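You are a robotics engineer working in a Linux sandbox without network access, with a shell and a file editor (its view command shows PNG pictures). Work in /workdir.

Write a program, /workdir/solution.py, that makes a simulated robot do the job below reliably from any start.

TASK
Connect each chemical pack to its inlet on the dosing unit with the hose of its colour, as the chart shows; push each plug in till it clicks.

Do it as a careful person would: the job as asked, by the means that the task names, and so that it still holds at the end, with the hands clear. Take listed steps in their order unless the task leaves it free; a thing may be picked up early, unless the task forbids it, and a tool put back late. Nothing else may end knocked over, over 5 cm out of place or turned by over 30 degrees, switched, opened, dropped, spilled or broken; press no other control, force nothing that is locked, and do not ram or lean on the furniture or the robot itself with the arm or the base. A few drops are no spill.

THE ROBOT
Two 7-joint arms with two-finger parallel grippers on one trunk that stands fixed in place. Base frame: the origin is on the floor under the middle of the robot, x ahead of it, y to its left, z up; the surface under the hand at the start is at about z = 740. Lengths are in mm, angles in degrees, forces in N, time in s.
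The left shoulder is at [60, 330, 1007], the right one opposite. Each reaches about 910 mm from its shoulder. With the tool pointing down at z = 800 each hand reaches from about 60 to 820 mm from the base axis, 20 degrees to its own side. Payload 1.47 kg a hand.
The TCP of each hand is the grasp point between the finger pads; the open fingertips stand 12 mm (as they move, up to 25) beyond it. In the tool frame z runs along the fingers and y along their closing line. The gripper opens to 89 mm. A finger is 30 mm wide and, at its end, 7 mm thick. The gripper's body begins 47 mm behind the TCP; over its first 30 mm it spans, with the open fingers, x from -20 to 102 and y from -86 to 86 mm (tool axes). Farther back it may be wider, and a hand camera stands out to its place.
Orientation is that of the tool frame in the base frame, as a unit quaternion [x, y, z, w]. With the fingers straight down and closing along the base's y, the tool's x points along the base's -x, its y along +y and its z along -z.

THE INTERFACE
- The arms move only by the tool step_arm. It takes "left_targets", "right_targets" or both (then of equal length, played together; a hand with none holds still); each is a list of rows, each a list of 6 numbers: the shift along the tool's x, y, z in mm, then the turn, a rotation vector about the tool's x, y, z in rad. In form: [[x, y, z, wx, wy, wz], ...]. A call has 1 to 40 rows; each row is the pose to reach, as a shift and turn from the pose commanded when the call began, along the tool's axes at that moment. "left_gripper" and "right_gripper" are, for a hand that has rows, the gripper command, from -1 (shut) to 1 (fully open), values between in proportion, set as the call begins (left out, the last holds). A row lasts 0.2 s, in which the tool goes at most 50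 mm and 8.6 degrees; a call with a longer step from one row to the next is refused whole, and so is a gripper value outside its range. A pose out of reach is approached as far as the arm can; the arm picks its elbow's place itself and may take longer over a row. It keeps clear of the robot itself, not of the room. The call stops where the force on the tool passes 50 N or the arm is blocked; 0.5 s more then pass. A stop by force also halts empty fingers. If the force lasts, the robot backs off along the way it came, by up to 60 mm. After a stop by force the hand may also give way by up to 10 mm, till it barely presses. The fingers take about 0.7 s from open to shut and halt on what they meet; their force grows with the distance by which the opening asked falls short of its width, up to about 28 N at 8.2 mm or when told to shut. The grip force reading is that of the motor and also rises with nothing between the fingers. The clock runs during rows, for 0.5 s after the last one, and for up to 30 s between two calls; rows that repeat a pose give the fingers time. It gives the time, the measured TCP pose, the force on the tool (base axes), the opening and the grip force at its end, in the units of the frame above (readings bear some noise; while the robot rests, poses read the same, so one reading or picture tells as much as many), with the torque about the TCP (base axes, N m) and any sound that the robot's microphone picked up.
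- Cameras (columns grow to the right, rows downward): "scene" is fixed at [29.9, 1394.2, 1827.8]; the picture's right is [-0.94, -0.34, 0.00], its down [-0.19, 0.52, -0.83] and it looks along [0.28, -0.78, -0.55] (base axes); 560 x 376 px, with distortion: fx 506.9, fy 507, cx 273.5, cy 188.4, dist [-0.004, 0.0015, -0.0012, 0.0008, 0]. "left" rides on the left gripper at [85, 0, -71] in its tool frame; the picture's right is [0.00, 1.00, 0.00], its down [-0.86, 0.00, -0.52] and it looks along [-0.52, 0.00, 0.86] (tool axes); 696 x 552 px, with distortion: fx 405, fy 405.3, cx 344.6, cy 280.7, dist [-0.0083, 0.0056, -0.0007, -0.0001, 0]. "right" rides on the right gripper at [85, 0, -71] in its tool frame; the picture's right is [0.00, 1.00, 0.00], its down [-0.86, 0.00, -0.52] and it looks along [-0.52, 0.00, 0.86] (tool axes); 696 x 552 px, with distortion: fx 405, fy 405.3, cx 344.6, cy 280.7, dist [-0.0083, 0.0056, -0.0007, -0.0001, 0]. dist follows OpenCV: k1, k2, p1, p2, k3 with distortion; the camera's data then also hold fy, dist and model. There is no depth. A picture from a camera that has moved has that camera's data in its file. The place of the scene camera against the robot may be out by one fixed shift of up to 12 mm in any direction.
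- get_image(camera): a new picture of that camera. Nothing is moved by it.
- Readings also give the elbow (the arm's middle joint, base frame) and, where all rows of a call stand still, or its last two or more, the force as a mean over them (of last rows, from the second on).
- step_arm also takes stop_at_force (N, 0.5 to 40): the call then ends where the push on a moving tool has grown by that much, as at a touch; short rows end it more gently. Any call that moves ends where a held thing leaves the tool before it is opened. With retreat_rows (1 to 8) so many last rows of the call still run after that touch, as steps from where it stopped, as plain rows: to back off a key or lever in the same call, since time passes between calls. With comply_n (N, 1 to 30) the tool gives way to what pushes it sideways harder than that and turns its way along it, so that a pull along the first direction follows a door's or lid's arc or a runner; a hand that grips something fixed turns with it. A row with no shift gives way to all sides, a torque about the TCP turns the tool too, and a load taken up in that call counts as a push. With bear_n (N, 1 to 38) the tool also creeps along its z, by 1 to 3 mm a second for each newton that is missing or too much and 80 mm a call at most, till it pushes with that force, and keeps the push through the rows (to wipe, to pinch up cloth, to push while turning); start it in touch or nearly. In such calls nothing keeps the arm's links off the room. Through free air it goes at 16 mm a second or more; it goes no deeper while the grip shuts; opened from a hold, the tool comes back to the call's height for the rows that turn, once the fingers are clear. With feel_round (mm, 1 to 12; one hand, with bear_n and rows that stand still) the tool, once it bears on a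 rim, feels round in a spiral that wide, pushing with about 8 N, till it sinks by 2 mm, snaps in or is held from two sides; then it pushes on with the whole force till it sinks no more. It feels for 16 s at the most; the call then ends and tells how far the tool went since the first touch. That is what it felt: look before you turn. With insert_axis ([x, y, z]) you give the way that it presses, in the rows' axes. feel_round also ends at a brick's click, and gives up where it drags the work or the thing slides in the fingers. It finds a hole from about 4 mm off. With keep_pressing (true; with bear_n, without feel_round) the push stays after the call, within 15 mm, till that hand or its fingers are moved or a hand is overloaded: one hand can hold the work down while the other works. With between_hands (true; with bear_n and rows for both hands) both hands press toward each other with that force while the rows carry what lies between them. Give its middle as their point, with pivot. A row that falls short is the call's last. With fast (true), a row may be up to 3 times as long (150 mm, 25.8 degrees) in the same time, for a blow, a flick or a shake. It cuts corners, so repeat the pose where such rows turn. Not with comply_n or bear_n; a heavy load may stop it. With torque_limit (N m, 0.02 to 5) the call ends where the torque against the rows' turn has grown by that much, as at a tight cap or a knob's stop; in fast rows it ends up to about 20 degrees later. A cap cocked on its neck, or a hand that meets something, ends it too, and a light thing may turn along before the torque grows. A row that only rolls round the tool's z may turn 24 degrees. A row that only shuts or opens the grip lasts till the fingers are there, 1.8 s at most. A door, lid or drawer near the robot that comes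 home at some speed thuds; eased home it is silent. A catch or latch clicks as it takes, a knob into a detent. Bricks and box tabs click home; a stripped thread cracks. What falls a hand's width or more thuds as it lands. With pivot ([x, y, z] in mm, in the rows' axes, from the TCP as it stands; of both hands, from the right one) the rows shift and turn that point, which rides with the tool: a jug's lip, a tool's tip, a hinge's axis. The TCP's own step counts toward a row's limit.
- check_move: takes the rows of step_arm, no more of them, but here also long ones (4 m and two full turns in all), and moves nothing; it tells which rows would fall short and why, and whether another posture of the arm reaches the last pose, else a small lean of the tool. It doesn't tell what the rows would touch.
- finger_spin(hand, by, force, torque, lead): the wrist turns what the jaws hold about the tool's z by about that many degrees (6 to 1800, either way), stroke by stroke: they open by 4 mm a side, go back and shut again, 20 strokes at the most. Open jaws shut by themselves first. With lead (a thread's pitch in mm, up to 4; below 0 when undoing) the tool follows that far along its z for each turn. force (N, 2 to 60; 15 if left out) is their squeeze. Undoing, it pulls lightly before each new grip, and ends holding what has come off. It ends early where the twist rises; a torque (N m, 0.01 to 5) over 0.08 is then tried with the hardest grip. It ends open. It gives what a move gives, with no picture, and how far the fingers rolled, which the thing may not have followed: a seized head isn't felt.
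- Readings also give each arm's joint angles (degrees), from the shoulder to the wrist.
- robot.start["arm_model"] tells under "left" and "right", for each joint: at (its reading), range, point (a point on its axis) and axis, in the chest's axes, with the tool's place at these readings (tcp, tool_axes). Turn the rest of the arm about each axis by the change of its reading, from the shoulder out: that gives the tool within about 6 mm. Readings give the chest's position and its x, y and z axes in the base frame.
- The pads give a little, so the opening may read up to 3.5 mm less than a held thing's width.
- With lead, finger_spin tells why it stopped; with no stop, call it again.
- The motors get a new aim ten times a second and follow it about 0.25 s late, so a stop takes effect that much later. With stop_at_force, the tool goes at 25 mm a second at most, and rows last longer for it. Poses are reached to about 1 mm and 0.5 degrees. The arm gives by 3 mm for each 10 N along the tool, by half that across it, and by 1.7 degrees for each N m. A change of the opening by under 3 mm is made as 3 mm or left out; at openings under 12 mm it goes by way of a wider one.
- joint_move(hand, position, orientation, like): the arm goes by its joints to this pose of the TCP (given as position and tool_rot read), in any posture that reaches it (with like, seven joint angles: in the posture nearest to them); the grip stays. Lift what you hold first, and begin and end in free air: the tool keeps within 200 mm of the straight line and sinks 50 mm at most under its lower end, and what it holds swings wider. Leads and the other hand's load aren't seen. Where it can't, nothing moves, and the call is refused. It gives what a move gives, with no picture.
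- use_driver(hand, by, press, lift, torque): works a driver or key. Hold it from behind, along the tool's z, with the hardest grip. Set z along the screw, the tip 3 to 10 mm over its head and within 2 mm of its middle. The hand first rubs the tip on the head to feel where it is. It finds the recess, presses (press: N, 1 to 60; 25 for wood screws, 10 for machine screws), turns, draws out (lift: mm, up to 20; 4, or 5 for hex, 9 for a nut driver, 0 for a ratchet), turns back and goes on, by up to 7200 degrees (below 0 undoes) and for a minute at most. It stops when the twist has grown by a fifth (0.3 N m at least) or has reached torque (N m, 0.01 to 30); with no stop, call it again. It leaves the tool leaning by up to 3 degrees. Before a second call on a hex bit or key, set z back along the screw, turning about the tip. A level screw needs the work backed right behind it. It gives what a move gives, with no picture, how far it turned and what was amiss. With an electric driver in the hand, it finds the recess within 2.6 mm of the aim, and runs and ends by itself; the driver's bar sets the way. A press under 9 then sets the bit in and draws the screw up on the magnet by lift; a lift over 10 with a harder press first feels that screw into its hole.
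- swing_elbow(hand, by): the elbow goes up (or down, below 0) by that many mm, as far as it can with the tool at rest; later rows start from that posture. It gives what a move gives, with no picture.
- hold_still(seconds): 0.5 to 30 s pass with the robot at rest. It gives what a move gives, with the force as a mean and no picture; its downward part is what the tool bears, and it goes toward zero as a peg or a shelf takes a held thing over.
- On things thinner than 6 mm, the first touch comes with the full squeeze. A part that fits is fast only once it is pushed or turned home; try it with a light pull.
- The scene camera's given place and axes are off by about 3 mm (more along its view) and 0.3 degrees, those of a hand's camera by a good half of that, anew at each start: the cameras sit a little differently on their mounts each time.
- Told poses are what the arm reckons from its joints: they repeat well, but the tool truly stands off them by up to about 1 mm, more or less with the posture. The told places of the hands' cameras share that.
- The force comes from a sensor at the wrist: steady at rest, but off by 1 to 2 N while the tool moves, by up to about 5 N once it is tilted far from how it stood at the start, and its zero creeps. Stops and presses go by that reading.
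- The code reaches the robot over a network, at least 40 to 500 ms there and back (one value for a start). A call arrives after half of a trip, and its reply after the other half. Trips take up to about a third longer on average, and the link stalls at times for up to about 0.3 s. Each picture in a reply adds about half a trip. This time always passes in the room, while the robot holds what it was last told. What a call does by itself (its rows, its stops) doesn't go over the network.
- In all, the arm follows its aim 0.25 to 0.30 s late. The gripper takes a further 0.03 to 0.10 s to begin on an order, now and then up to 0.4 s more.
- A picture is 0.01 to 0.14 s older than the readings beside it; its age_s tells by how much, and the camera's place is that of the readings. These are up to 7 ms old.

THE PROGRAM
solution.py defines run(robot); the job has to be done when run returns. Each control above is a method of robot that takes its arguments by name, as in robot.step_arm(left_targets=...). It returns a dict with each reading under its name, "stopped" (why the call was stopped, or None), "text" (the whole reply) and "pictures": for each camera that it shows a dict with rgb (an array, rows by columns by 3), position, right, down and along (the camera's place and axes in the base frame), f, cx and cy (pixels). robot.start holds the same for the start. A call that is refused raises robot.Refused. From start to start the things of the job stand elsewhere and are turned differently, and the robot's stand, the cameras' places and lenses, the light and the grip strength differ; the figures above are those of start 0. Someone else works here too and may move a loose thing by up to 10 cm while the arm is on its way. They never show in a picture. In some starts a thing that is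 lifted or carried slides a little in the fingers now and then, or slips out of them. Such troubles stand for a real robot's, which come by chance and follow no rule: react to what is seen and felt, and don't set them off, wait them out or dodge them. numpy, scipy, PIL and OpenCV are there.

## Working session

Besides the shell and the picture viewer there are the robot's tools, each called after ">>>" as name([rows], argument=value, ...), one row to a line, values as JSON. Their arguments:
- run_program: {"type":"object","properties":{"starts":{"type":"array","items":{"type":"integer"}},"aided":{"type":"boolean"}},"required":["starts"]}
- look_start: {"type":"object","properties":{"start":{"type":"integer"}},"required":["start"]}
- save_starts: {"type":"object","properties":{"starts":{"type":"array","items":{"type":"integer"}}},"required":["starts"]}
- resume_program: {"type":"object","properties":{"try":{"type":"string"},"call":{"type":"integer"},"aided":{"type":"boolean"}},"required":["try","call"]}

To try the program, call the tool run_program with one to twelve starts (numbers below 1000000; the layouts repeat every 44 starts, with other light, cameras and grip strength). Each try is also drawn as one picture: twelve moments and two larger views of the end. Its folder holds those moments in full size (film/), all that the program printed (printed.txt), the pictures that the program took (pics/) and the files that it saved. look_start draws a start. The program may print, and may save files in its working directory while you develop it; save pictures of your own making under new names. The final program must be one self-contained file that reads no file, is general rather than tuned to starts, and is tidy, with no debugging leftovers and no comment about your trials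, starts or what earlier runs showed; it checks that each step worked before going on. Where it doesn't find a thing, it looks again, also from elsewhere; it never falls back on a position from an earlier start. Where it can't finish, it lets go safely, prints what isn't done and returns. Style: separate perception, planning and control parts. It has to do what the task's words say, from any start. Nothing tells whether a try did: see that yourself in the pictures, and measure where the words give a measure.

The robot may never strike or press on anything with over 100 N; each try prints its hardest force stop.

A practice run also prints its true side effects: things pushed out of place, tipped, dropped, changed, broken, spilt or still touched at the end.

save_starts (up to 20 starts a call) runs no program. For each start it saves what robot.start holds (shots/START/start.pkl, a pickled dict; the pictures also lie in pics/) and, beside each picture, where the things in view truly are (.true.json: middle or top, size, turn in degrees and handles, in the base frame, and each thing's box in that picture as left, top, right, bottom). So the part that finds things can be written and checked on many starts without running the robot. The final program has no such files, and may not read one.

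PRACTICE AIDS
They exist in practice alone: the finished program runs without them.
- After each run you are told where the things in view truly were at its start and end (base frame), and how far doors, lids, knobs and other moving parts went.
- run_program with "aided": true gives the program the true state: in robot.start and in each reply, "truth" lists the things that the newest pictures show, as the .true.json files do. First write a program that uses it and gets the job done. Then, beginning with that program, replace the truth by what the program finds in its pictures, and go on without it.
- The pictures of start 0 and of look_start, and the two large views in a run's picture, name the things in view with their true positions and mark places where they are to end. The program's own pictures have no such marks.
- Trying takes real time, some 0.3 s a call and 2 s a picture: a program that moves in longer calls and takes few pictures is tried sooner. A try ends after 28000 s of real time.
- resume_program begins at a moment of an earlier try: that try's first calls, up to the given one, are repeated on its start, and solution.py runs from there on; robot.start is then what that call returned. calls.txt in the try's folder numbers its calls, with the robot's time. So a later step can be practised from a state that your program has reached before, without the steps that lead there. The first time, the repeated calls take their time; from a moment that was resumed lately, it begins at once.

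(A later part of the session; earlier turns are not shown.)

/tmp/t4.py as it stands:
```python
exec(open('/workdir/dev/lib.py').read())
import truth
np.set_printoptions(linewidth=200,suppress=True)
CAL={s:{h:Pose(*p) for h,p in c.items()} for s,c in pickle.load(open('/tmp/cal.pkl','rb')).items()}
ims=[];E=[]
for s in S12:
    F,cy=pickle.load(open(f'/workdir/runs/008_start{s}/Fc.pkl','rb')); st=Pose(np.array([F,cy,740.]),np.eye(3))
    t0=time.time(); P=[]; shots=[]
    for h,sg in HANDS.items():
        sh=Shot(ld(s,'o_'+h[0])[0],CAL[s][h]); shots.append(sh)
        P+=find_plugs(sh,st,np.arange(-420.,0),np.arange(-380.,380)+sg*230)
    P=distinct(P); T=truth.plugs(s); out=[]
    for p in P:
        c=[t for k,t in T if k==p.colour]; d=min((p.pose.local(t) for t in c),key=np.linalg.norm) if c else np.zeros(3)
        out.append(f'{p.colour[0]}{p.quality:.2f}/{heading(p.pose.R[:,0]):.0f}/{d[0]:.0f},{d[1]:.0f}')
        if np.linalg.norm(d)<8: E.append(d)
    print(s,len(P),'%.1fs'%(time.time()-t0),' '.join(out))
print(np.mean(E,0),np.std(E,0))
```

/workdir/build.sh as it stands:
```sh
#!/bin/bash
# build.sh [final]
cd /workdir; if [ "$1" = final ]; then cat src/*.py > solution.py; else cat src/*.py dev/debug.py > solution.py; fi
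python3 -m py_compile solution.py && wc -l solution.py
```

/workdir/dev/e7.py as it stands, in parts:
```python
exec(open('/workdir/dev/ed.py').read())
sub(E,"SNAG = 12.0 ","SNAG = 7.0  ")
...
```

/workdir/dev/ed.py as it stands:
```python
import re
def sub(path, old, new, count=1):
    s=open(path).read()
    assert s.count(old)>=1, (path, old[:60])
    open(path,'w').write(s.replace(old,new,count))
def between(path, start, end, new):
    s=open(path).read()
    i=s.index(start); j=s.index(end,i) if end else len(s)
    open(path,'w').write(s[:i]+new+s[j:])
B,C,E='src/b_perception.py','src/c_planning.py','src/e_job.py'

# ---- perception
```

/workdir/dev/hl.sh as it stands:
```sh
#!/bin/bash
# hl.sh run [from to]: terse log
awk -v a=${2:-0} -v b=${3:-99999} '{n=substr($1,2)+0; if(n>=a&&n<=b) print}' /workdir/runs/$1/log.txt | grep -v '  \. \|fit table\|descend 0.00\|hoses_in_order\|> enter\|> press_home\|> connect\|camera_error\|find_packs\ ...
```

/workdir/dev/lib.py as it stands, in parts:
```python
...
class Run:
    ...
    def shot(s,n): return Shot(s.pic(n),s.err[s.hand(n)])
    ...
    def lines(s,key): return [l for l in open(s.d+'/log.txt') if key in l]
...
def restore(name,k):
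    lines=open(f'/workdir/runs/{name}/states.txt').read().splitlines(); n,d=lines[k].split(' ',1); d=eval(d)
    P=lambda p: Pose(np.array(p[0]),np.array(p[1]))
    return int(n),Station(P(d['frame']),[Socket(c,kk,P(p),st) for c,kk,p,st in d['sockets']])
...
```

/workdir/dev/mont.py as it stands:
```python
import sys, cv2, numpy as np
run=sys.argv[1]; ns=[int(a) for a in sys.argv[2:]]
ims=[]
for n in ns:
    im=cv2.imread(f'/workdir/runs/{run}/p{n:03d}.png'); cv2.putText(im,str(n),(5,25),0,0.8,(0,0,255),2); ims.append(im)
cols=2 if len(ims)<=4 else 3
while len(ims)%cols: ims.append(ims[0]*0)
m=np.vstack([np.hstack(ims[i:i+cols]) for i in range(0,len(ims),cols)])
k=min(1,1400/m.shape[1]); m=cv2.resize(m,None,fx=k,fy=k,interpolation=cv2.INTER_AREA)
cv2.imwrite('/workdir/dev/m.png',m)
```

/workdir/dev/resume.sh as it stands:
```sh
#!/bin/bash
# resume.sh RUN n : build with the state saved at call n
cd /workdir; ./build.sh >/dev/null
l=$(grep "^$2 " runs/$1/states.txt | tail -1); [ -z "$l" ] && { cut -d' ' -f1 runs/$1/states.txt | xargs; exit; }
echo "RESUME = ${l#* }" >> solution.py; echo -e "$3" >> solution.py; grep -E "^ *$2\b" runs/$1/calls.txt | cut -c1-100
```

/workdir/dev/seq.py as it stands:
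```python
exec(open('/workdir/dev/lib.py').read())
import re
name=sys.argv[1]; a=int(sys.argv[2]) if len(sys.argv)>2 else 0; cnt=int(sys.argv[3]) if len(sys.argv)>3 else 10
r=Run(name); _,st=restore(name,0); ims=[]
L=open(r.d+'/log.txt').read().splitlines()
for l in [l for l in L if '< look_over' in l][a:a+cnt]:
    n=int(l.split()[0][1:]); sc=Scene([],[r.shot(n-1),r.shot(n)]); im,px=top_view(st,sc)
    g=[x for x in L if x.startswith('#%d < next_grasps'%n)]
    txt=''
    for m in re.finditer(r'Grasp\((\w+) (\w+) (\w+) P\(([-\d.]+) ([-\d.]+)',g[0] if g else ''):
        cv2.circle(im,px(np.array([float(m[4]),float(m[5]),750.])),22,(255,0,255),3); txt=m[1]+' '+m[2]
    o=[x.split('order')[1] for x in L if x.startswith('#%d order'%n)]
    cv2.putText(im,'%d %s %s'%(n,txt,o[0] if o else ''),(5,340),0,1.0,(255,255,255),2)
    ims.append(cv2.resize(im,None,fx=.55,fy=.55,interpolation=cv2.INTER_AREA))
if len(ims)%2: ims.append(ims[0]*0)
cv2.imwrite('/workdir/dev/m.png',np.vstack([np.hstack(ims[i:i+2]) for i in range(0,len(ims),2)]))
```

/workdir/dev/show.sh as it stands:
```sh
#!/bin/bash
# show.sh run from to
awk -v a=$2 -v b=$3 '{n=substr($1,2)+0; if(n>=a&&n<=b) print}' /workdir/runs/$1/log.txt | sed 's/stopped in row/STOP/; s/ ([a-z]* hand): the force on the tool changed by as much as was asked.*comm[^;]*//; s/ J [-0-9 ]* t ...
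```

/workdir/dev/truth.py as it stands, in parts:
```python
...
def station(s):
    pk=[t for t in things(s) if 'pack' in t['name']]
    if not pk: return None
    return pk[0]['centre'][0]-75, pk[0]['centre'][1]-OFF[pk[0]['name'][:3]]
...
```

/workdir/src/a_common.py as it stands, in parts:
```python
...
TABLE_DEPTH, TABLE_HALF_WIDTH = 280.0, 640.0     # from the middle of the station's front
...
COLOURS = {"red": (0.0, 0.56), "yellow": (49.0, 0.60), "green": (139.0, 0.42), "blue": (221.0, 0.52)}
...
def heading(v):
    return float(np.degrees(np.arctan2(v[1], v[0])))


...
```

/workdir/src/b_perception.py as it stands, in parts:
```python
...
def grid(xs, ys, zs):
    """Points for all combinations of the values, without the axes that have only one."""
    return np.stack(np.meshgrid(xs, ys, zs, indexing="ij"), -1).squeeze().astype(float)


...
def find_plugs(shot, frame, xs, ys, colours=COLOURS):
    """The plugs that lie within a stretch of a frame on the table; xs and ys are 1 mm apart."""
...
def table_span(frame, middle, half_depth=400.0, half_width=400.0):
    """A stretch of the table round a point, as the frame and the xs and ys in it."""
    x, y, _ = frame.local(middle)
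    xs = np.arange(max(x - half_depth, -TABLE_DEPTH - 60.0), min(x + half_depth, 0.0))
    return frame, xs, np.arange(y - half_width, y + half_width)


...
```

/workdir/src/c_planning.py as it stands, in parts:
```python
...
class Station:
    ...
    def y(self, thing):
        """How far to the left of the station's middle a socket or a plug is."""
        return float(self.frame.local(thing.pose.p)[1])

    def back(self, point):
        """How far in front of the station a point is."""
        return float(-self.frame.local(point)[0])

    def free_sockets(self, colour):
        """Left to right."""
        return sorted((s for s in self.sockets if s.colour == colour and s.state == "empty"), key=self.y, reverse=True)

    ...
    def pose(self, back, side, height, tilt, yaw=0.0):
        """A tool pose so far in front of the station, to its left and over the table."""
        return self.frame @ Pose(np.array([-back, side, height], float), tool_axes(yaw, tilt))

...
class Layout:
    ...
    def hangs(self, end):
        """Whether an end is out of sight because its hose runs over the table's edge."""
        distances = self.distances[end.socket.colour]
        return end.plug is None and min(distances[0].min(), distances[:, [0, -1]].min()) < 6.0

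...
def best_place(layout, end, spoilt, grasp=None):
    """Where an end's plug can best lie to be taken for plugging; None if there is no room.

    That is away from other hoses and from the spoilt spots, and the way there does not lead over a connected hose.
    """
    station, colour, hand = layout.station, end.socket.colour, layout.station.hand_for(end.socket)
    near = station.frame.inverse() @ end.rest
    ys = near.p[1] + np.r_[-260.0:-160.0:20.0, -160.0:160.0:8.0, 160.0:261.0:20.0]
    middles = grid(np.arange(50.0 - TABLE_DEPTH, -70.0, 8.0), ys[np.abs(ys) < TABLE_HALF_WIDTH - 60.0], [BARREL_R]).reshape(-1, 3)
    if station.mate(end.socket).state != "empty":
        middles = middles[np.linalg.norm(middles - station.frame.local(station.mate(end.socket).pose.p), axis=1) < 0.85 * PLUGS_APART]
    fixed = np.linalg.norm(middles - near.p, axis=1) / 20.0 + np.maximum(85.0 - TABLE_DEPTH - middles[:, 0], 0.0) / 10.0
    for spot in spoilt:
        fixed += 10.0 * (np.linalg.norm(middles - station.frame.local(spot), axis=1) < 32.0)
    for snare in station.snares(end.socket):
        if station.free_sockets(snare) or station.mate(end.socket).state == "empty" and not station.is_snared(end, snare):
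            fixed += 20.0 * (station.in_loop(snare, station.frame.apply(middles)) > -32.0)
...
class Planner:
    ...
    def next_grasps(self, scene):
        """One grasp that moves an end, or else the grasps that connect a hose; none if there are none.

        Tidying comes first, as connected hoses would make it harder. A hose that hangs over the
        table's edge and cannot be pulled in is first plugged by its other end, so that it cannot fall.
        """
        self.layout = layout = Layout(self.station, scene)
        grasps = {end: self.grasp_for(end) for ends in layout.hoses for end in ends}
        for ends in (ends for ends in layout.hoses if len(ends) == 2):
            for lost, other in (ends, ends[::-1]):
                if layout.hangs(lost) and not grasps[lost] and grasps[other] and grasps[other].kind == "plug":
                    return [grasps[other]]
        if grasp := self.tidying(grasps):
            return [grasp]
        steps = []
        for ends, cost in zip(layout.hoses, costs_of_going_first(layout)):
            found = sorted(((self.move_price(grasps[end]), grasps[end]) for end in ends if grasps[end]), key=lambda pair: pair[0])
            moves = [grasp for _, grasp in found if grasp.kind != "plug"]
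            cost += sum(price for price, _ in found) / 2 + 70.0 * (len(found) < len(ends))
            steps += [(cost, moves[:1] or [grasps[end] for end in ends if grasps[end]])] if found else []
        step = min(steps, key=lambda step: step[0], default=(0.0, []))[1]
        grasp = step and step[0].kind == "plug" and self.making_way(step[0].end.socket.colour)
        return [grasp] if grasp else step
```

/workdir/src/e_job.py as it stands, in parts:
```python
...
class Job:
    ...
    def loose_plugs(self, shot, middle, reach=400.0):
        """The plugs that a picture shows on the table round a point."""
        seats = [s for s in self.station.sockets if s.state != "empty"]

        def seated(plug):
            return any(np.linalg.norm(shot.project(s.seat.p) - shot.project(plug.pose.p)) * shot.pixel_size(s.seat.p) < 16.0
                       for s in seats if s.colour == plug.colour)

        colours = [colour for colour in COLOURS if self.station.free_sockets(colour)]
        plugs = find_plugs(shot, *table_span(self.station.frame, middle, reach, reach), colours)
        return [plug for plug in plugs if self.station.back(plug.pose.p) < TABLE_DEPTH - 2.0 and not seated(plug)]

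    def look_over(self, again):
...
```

```bash
cd /workdir && dev/show.sh 017_start13 0 22 190 | cut -c1-190; python3 dev/mont.py 017_start13 3 7 20 21
```

```text
#1    . l 5 P(459.6 275.6 1029.7|0.1 25.1 -0.2) F [0.7 -0.6 0.0] o27.6 t601/558  
#1    . r 5 P(455.1 -10.7 1030.7|-0.1 27.5 0.5) F [-0.4 0.6 0.0] o27.6 t601/558  
#2    . l 9 P(380.3 190.4 1069.8|8.3 -14.9 0.2) F [0.4 0.3 -0.1] o88.8 t603/559  
#2    . r 9 P(380.2 -268.8 1070.5|-8.1 -15.2 0.1) F [-0.5 0.6 0.4] o88.8 t603/559  
#4 < look_over Scene(b:325,-377/-78)
#4 tangle 
#4    . place blue inlet drag 33.41 (P(280.1 238.4 749.0|85.1 0.0 0.0), 10.60, 155.70, False)
#4    . place blue inlet drag 33.41 (P(280.1 238.4 749.0|85.1 0.0 0.0), 10.60, 155.70, False)
#4 < next_grasps (Grasp(drag blue right P(228.5 -28.2 765.9|-72.6 -0.0 0.0) c25.4 b222))
#5    . l 7 P(329.9 419.9 1100.3|40.1 -0.2 -0.4) F [0.5 -0.5 0.3] o88.8 t607/563  
#6    . r 13 P(235.7 -50.6 848.4|-72.9 -11.9 -0.1) F [-0.4 0.4 0.0] o18.4 t611/565  
#7 < inspect_hose Grasp(drag blue right P(223.4 -3.2 765.9|-78.8 -0.0 0.0) c25.8 b197)
#7    . place blue inlet drag 33.82 (P(280.1 238.4 749.0|85.1 0.0 0.0), 10.58, 137.95, False)
#8    . r 3 P(223.7 -2.9 826.0|-78.7 0.2 -0.1) F [-0.4 0.2 0.0] o18.4 t613/566  
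#9    . r 11 P(223.9 -2.8 773.8|-78.7 -0.2 0.0) F [-0.4 0.8 0.3] o18.4 t616/568  
#10    . r 6 P(223.9 -3.1 765.4|-78.6 -0.2 0.1) F [-0.3 0.7 0.3] o18.4 t618/569 STOP 6
#10 < descend 0.69
#11    . r 2 P(223.9 -3.4 767.0|-78.6 -0.2 0.1) F [-0.1 0.3 0.1] o18.4 t620/570  
#12    . r 3 P(223.8 -3.4 766.9|-78.6 -0.2 0.1) F [-0.3 0.3 0.1] o5.6 t621/571  
#13    . r 10 P(262.6 41.8 792.5|-95.3 0.3 -0.2) F [-0.4 0.4 0.4] o5.6 t634/587  
#14    . r 3 P(262.7 42.2 780.5|-95.3 0.3 -0.2) F [-0.4 0.2 0.6] o5.6 t636/589  
#15    . r 6 P(263.2 42.5 772.3|-94.8 -0.2 -0.1) F [-0.7 0.6 -0.1] o5.6 t638/592  
#15 < descend 0.00
#16    . r 3 P(263.2 42.5 772.4|-94.8 -0.2 -0.1) F [-0.6 0.5 0.1] o27.6 t640/594  
#17    . r 5 P(263.3 42.1 832.3|-94.8 -0.2 -0.1) F [-0.2 0.2 0.3] o27.6 t641/596  thud, thud, thud
#17 HEARD thud, thud, thud
#18    . r 6 P(262.4 42.1 1029.1|-94.8 -0.2 -0.1) F [-0.3 0.3 -0.3] o27.6 t643/598  
#19    . l 18 P(379.9 189.8 1070.0|8.1 -14.8 -0.1) F [0.4 -0.3 0.5] o88.8 t649/604  
#19    . r 18 P(379.8 -269.5 1071.1|-8.3 -14.9 -0.2) F [-0.8 0.4 -0.1] o88.8 t649/604  
#21 < look_over Scene()
#21 tangle 
#21 order b0
#21 < next_grasps ()
#22    . l 4 P(359.8 300.3 1069.1|8.1 -14.8 -0.1) F [0.2 -0.1 0.3] o88.8 t652/610  
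#22    . r 4 P(359.8 -379.3 1070.8|-8.2 -14.9 -0.1) F [-0.2 0.2 0.2] o88.8 t652/610  
```

View /workdir/dev/m.png

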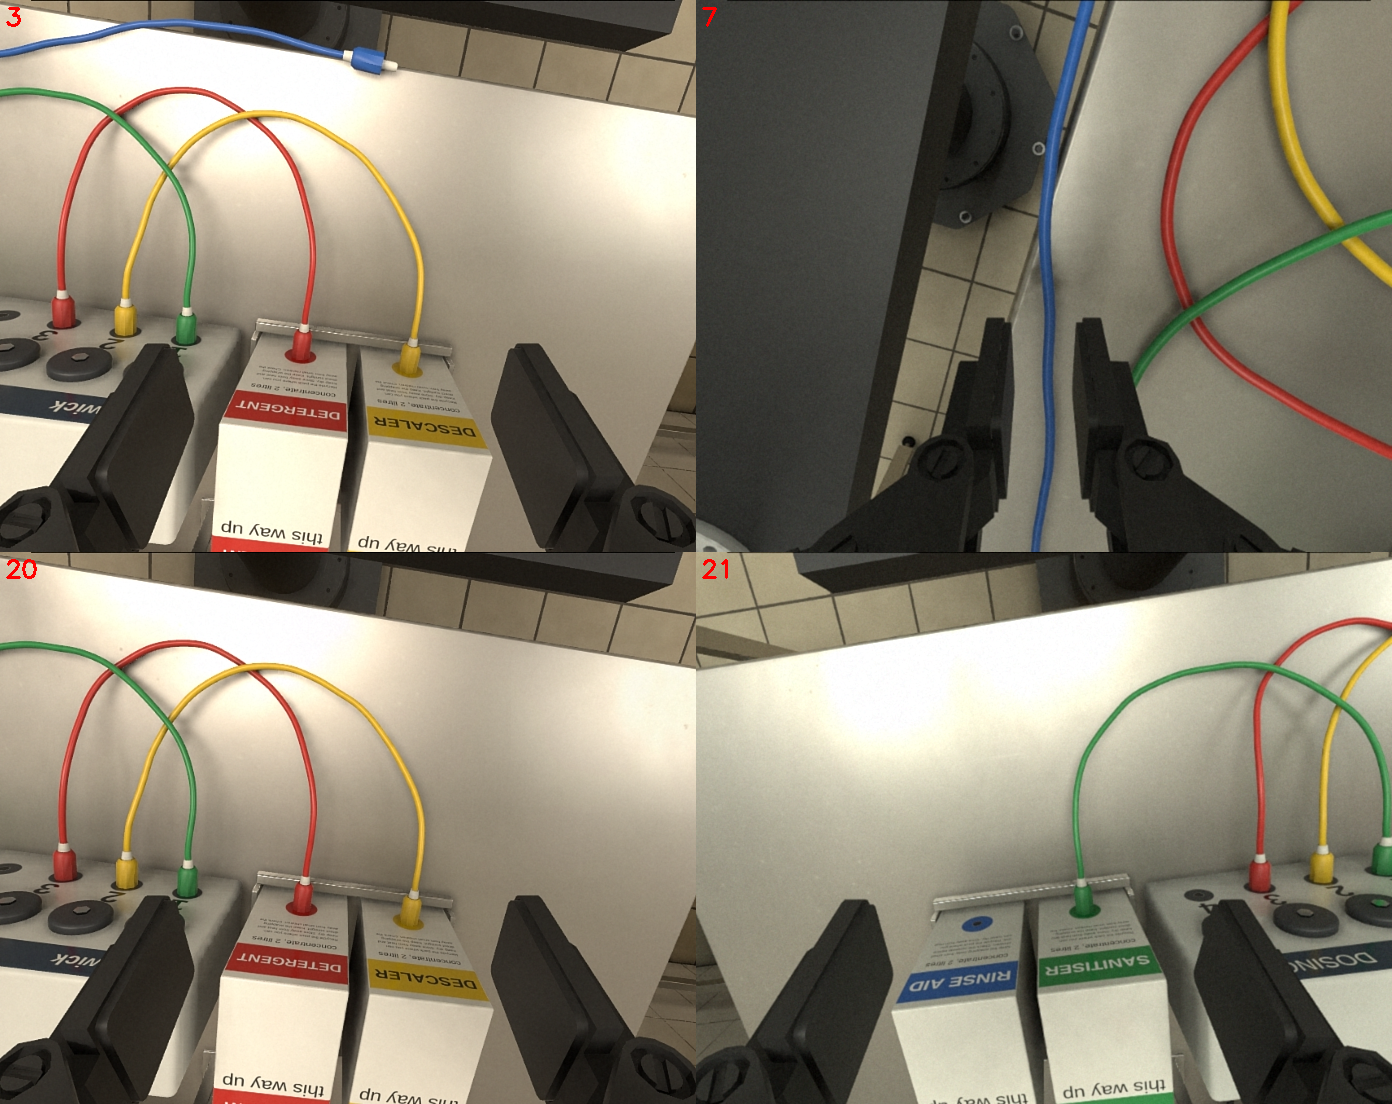

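```bash
cd /workdir && cat > dev/t14.py <<'EOF'
exec(open('/workdir/dev/lib.py').read())
import os
for name in sorted(os.listdir('runs')):
    if name[:3] not in ('012','014','016','017') : continue
    try: r=Run(name)
    except Exception as e: continue
    for l in r.lines('< look_over'):
        n=int(l.split()[0][1:])
        ks=[k for k,q in enumerate(open(f'/workdir/runs/{name}/states.txt')) if int(q.split()[0])<n]
        _,st=restore(name,ks[-1])
        cols=[c for c in COLOURS if st.free_sockets(c)]
        if l.count(':')>=sum(len(st.free_sockets(c)) for c in COLOURS): continue
        for m in (n-1,n):
            sh=r.shot(m)
            for p in find_plugs(sh,*table_span(st.frame,sh.camera.p,400.,400.),cols):
                if st.back(p.pose.p)>265: print(name,m,p.colour,'D%.0f y%.0f hd%.0f q%.2f'%(st.back(p.pose.p),st.y(p),heading(p.pose.R[:,0]),p.quality))
EOF
python3 dev/t14.py; grep -n "def table_span" -A14 src/b_perception.py; grep -n "def find_plugs" -A48 src/b_perception.py
```

```text
012_start17 191 blue D298 y-81 hd-115 q0.87
012_start5 24 yellow D319 y-201 hd-116 q0.70
014_start13 303 blue D285 y230 hd85 q0.98
014_start17 182 blue D309 y-84 hd-111 q0.53
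017_start13 3 blue D285 y230 hd85 q0.98
525:def table_span(frame, middle, half_depth=400.0, half_width=400.0):
526-    """A stretch of the table round a point, as the frame and the xs and ys in it."""
527-    x, y, _ = frame.local(middle)
528-    xs = np.arange(max(x - half_depth, -TABLE_DEPTH - 60.0), min(x + half_depth, 0.0))
529-    return frame, xs, np.arange(y - half_width, y + half_width)
530-
531-
532-@dataclass
533-class Scene:
534-    """The loose plugs, and the pictures of the table in which they were found."""
535-    plugs: list
536-    shots: list
537-
538-    def strength(self, points, colour):
539-        """How fully each point has the colour in the picture that was taken from nearest to it."""
464:def find_plugs(shot, frame, xs, ys, colours=COLOURS):
465-    """The plugs that lie within a stretch of a frame on the table; xs and ys are 1 mm apart."""
466-    pixels = shot.project(frame.apply(grid(xs, ys, [BARREL_R])))
467-    maps = {name: np.nan_to_num(sample(strength, pixels)) for name, strength in shot.colours.items()}
468-    covered = np.max(list(maps.values()), axis=0) > 0.5
469-    disc = cv2.getStructuringElement(cv2.MORPH_ELLIPSE, (17, 17)).astype(np.float32)
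470-    yaws = np.arange(0.0, 360.0, 7.5)
471-    patterns = np.array([PLUG_PATTERN[:, :2] @ turn(UP, yaw)[:2, :2].T for yaw in yaws])
472-    nudges = grid(np.arange(-8.0, 8.1, 2.0), np.arange(-8.0, 8.1, 2.0), [0.0]).reshape(-1, 3)[:, :2]
473-    plugs = []
474-    for colour in colours:
475-        own = np.clip(2.0 * maps[colour] - 0.5, 0.0, 1.0)
476-        maybe = np.where(covered, np.maximum(own, 0.5), own).astype(np.float32)
477-        thick, surely = (cv2.filter2D(m, -1, disc / disc.sum()) for m in (maybe, own))
478-        thick = cv2.GaussianBlur(thick, (0, 0), 2.0)
479-        for peak in np.argwhere((thick == ndimage.maximum_filter(thick, 21)) & (thick > 0.62) & (surely > 0.45)):
480-            cells = peak + nudges[:, None, None] + patterns
481-            scores = np.nan_to_num(sample(maybe, cells[..., ::-1]), nan=0.3) @ PLUG_PATTERN[:, 2]
482-            n, k = np.unravel_index(np.argmax(scores), scores.shape)
483-            if scores[n, k] > 0.45:
484-                place = np.r_[peak + nudges[n] + [xs[0], ys[0]], BARREL_R]
485-                plugs.append(fit_plug([shot], colour, frame @ Pose(place, axis_frame(yaws[k])), ROUGHLY_FLAT))
486-    return [plug for plug in plugs if plug.quality > 0.45]
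487-
488-
489-def distinct(plugs):
490-    """One plug for each that was seen more than once, the best seen first."""
491-    kept = []
492-    for plug in sorted(plugs, key=lambda p: -p.quality):
493-        if all(k.colour != plug.colour or np.linalg.norm(k.pose.p - plug.pose.p) > 25.0 for k in kept):
494-            kept.append(plug)
495-    return kept
496-
497-
498-def shows(shots, points, colours=COLOURS):
499-    """Whether each point has one of the colours in every picture that takes it in."""
500-    pixels = [shot.project(points) for shot in shots]
501-    present = np.zeros(np.shape(points)[:-1], bool)
502-    for colour in colours:
503-        values = np.array([sample(shot.colours[colour], uv) for shot, uv in zip(shots, pixels)])
504-        present |= (values > 0.45).any(0) & ~(values <= 0.45).any(0)
505-    return present
506-
507-
508-def hose_stretches(shot, frame, xs, ys, colour):
509-    """Poses along the straight, single stretches of a hose on the table, with x along the hose."""
510-    strength = np.nan_to_num(shot.sample(shot.colours[colour], frame.apply(grid(xs, ys, [HOSE_R]))))
511-    smooth = cv2.GaussianBlur(strength, (0, 0), 2.5)
512-    gx, gy = np.gradient(smooth)
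```

```bash
cd /workdir && cp -r src dev/src_v5 && python3 - <<'EOF'
exec(open('dev/ed.py').read())
sub(E,'''        colours = [colour for colour in COLOURS if self.station.free_sockets(colour)]
        plugs = find_plugs(shot, *table_span(self.station.frame, middle, reach, reach), colours)
        return [plug for plug in plugs if self.station.back(plug.pose.p) < TABLE_DEPTH - 2.0 and not seated(plug)]
''','''        def lies(plug):
            return self.station.back(plug.pose.p) < TABLE_DEPTH + (9.0 if plug.quality > 0.85 else -2.0)

        colours = [colour for colour in COLOURS if self.station.free_sockets(colour)]
        plugs = find_plugs(shot, *table_span(self.station.frame, middle, reach, reach), colours)
        return [plug for plug in plugs if lies(plug) and not seated(plug)]
''')
sub(C,'''                if layout.hangs(lost) and not grasps[lost] and grasps[other] and grasps[other].kind == "plug":
''','''                handy = grasps[lost] and grasps[lost].beyond < 190.0 and self.station.back(grasps[lost].thing.p) < TABLE_DEPTH - 15.0
                if layout.hangs(lost) and not handy and grasps[other] and grasps[other].kind == "plug":
''')
sub(C,"table's edge and cannot be pulled in is first","table's edge and is hard to pull in is first")
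sub(C,'''    middles = grid(np.arange(50.0 - TABLE_DEPTH, -70.0, 8.0), ys''','''    middles = grid(np.arange((98.0 if layout.hangs(end) else 50.0) - TABLE_DEPTH, -70.0, 8.0), ys''')
EOF
python3 dev/t4.py 017_start13:0 012_start5:0 014_start17:5 012_start17:6; grep -n "< look_over" runs/014_start17/log.txt | cut -c1-20 | xargs; grep -n "< look_over" runs/012_start17/log.txt | cut -c1-20 | xargs
```

```text
017_start13:0  bL:s10+9 [('shift', 'blue', 'left')] 0.2 s
012_start5:0  rL:s9+16 rR:s8+7 yL:s8+-13U yR:d26+7 [('drag', 'yellow', 'right')] 1.0 s
014_start17:5  rL:s10+14 [('shift', 'red', 'left')] 0.3 s
012_start17:6  rL:s21+17 [('shift', 'red', 'right')] 0.8 s
21:#24 < look_over S 46:#42 < look_over S 71:#60 < look_over S 150:#119 < look_over 236:#182 < look_over 261:#199 < look_over 285:#216 < look_over 363:#274 < look_over
21:#24 < look_over S 43:#38 < look_over S 68:#56 < look_over S 93:#74 < look_over S 173:#134 < look_over 253:#191 < look_over 279:#209 < look_over 304:#225 < look_over 386:#287 < look_over 555:#420 < look_over 561:#423 < look_over 567:#426 < look_over 573:#429 < look_over
```

View /workdir/dev/m.png

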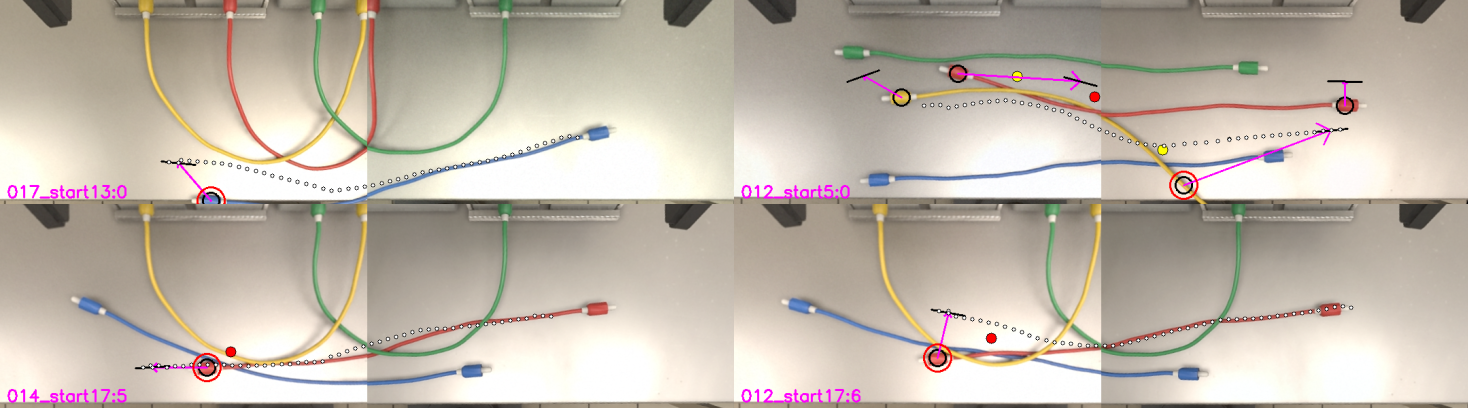

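```bash
cd /workdir && dev/resume.sh 014_start13 300 "MOST_STEPS = 8"
```

```text
300 599.0 s step_arm
```

>>> resume_program(try="014_start13", call=300)

```text
start 13: the program ran to its end; ended at 888 s after 136 calls; force stops 0; side effects: none; picture: runs/018_start13/film.png
truly, at the start (base frame, mm): red hose middle [434.0, -155.0, 745.0]; red hose plug middle [483.0, 134.0, 749.0], turned -139.0 degrees; red hose plug middle [392.0, -444.0, 749.0], turned 64.0 degrees; blue hose middle [292.0, -102.0, 744.0]; blue hose plug middle [261.0, 189.0, 749.0], turned 177.0 degrees; blue hose plug middle [325.0, -393.0, 749.0], turned 22.0 degrees; green hose middle [445.0, -53.0, 745.0]; green hose plug middle [401.0, 235.0, 749.0], turned -44.0 degrees; green hose plug middle [452.0, -343.0, 749.0], turned -3.0 degrees; yellow hose middle [438.0, 91.0, 744.0]; yellow hose plug middle [477.0, 380.0, 749.0], turned 154.0 degrees; yellow hose plug middle [396.0, -198.0, 749.0], turned 135.0 degrees; detergent pack middle [585.0, 165.0, 825.0], turned -90.0 degrees; sanitiser pack middle [585.0, -245.0, 825.0], turned -90.0 degrees; descaler pack middle [585.0, 275.0, 825.0], turned -90.0 degrees; rinse aid pack middle [585.0, -355.0, 825.0], turned -90.0 degrees
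truly, at the end (base frame, mm): red hose middle [357.0, 44.0, 767.0]; red hose plug middle [500.0, 165.0, 790.0], turned -51.0 degrees; red hose plug middle [499.0, -70.0, 790.0], turned -155.0 degrees; blue hose middle [357.0, -239.0, 763.0]; blue hose plug middle [499.0, -130.0, 790.0], turned -10.0 degrees; blue hose plug middle [500.0, -355.0, 790.0], turned 116.0 degrees; green hose middle [364.0, -98.0, 765.0]; green hose plug middle [499.0, 50.0, 790.0], turned 154.0 degrees; green hose plug middle [500.0, -244.0, 790.0], turned 177.0 degrees; yellow hose middle [361.0, 130.0, 766.0]; yellow hose plug middle [500.0, 275.0, 790.0], turned 21.0 degrees; yellow hose plug middle [499.0, -10.0, 790.0], turned -161.0 degrees; sanitiser pack middle [586.0, -245.0, 825.0], turned -90.0 degrees; rinse aid pack middle [586.0, -355.0, 825.0], turned -90.0 degrees; detergent pack middle [586.0, 165.0, 825.0], turned -90.0 degrees; descaler pack middle [586.0, 275.0, 825.0], turned -90.0 degrees
Trying anew: the blue plug has slid too far in the fingers
All four hoses are connected; all eight plugs clicked.
calls 136 real 307 s
```

```bash
cd /workdir && dev/hl.sh 018_start13 0 200 200; python3 dev/seq.py 018_start13 0 6
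```

```text
#4 < look_over Scene(b:225,190/85 b:325,-377/-77)
#4 tangle 
#4 < next_grasps ((shift blue left P(228 189 769|85 -0 10) c2 b0))
#21 < look_over Scene(b:277,240/86 b:310,-338/-80)
#21 tangle 
#21 order b0
#21 < next_grasps ((plug blue left P(276 226 770|86 26 0) c0 b0), (plug blue right P(307 -325 770|-80 26 0) c0 b0))
#42 held 42 blue P(0 0 0|-0 -3 0)
#42 hole 42 [0 -0 0.1]
#44 held 44 blue P(0 0 0|-0 -7 0)
#44 hole 44 [-0 0 -0.0]
#44 TROUBLE the blue plug has slid too far in the fingers
#44 > make_safe ()
#44 > bring_back ()
#48 < descend 0.93
#58 < look_over Scene(b:277,241/85 b:309,-336/-80)
#58 tangle 
#58 order b0
#58 < next_grasps ((plug blue left P(275 228 770|84 26 0) c0 b0), (plug blue right P(306 -323 770|-79 26 0) c0 b0))
#79 held 79 blue P(0 0 0|-0 0 0)
#79 hole 79 [-0 0 0.2]
#81 held 81 blue P(0 0 0|0 0 0)
#81 hole 81 [-0 0 0.2]
#86 < push empty depth 8.57 F [-6 0 -2.3]
#96 < push empty depth 7.29 F [-9 -1 -1.4]
#112 < push clicked depth 14.91 F [-12 2 -2.1]
#120 < push clicked depth 13.89 F [-10 -0 -6.9]
#123 > check_all ()
#125 standoff 125 red -1.75
#125 standoff 125 yellow 0.00
#129 standoff 129 yellow 0.50
#129 standoff 129 green -0.75
#133 standoff 133 green -0.50
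#133 standoff 133 blue 0.00
#135 standoff 135 red -2.00
#135 standoff 135 blue -1.75
#136 > make_safe ()
#136 END
```

View /workdir/dev/m.png

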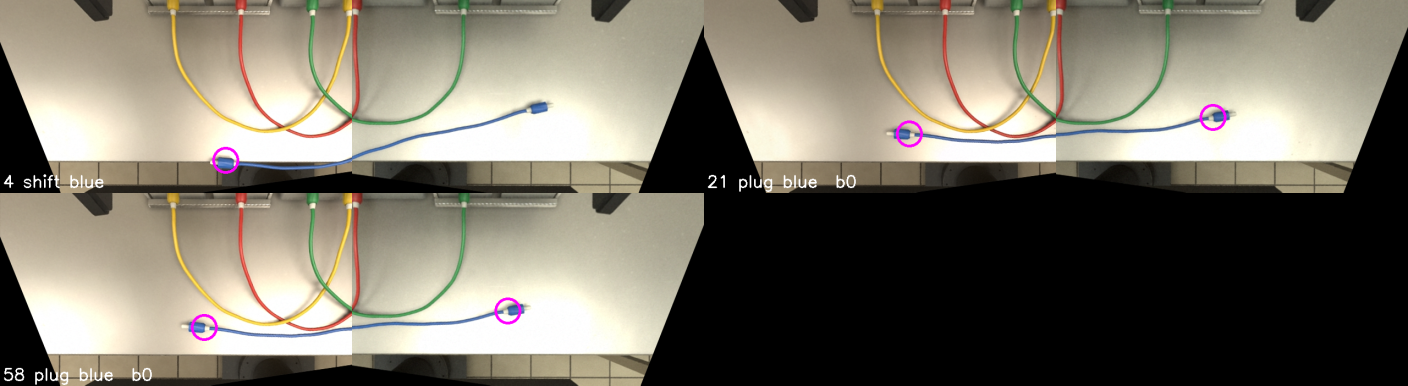

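```bash
cd /workdir && ./build.sh
```

```text
2230 solution.py
```

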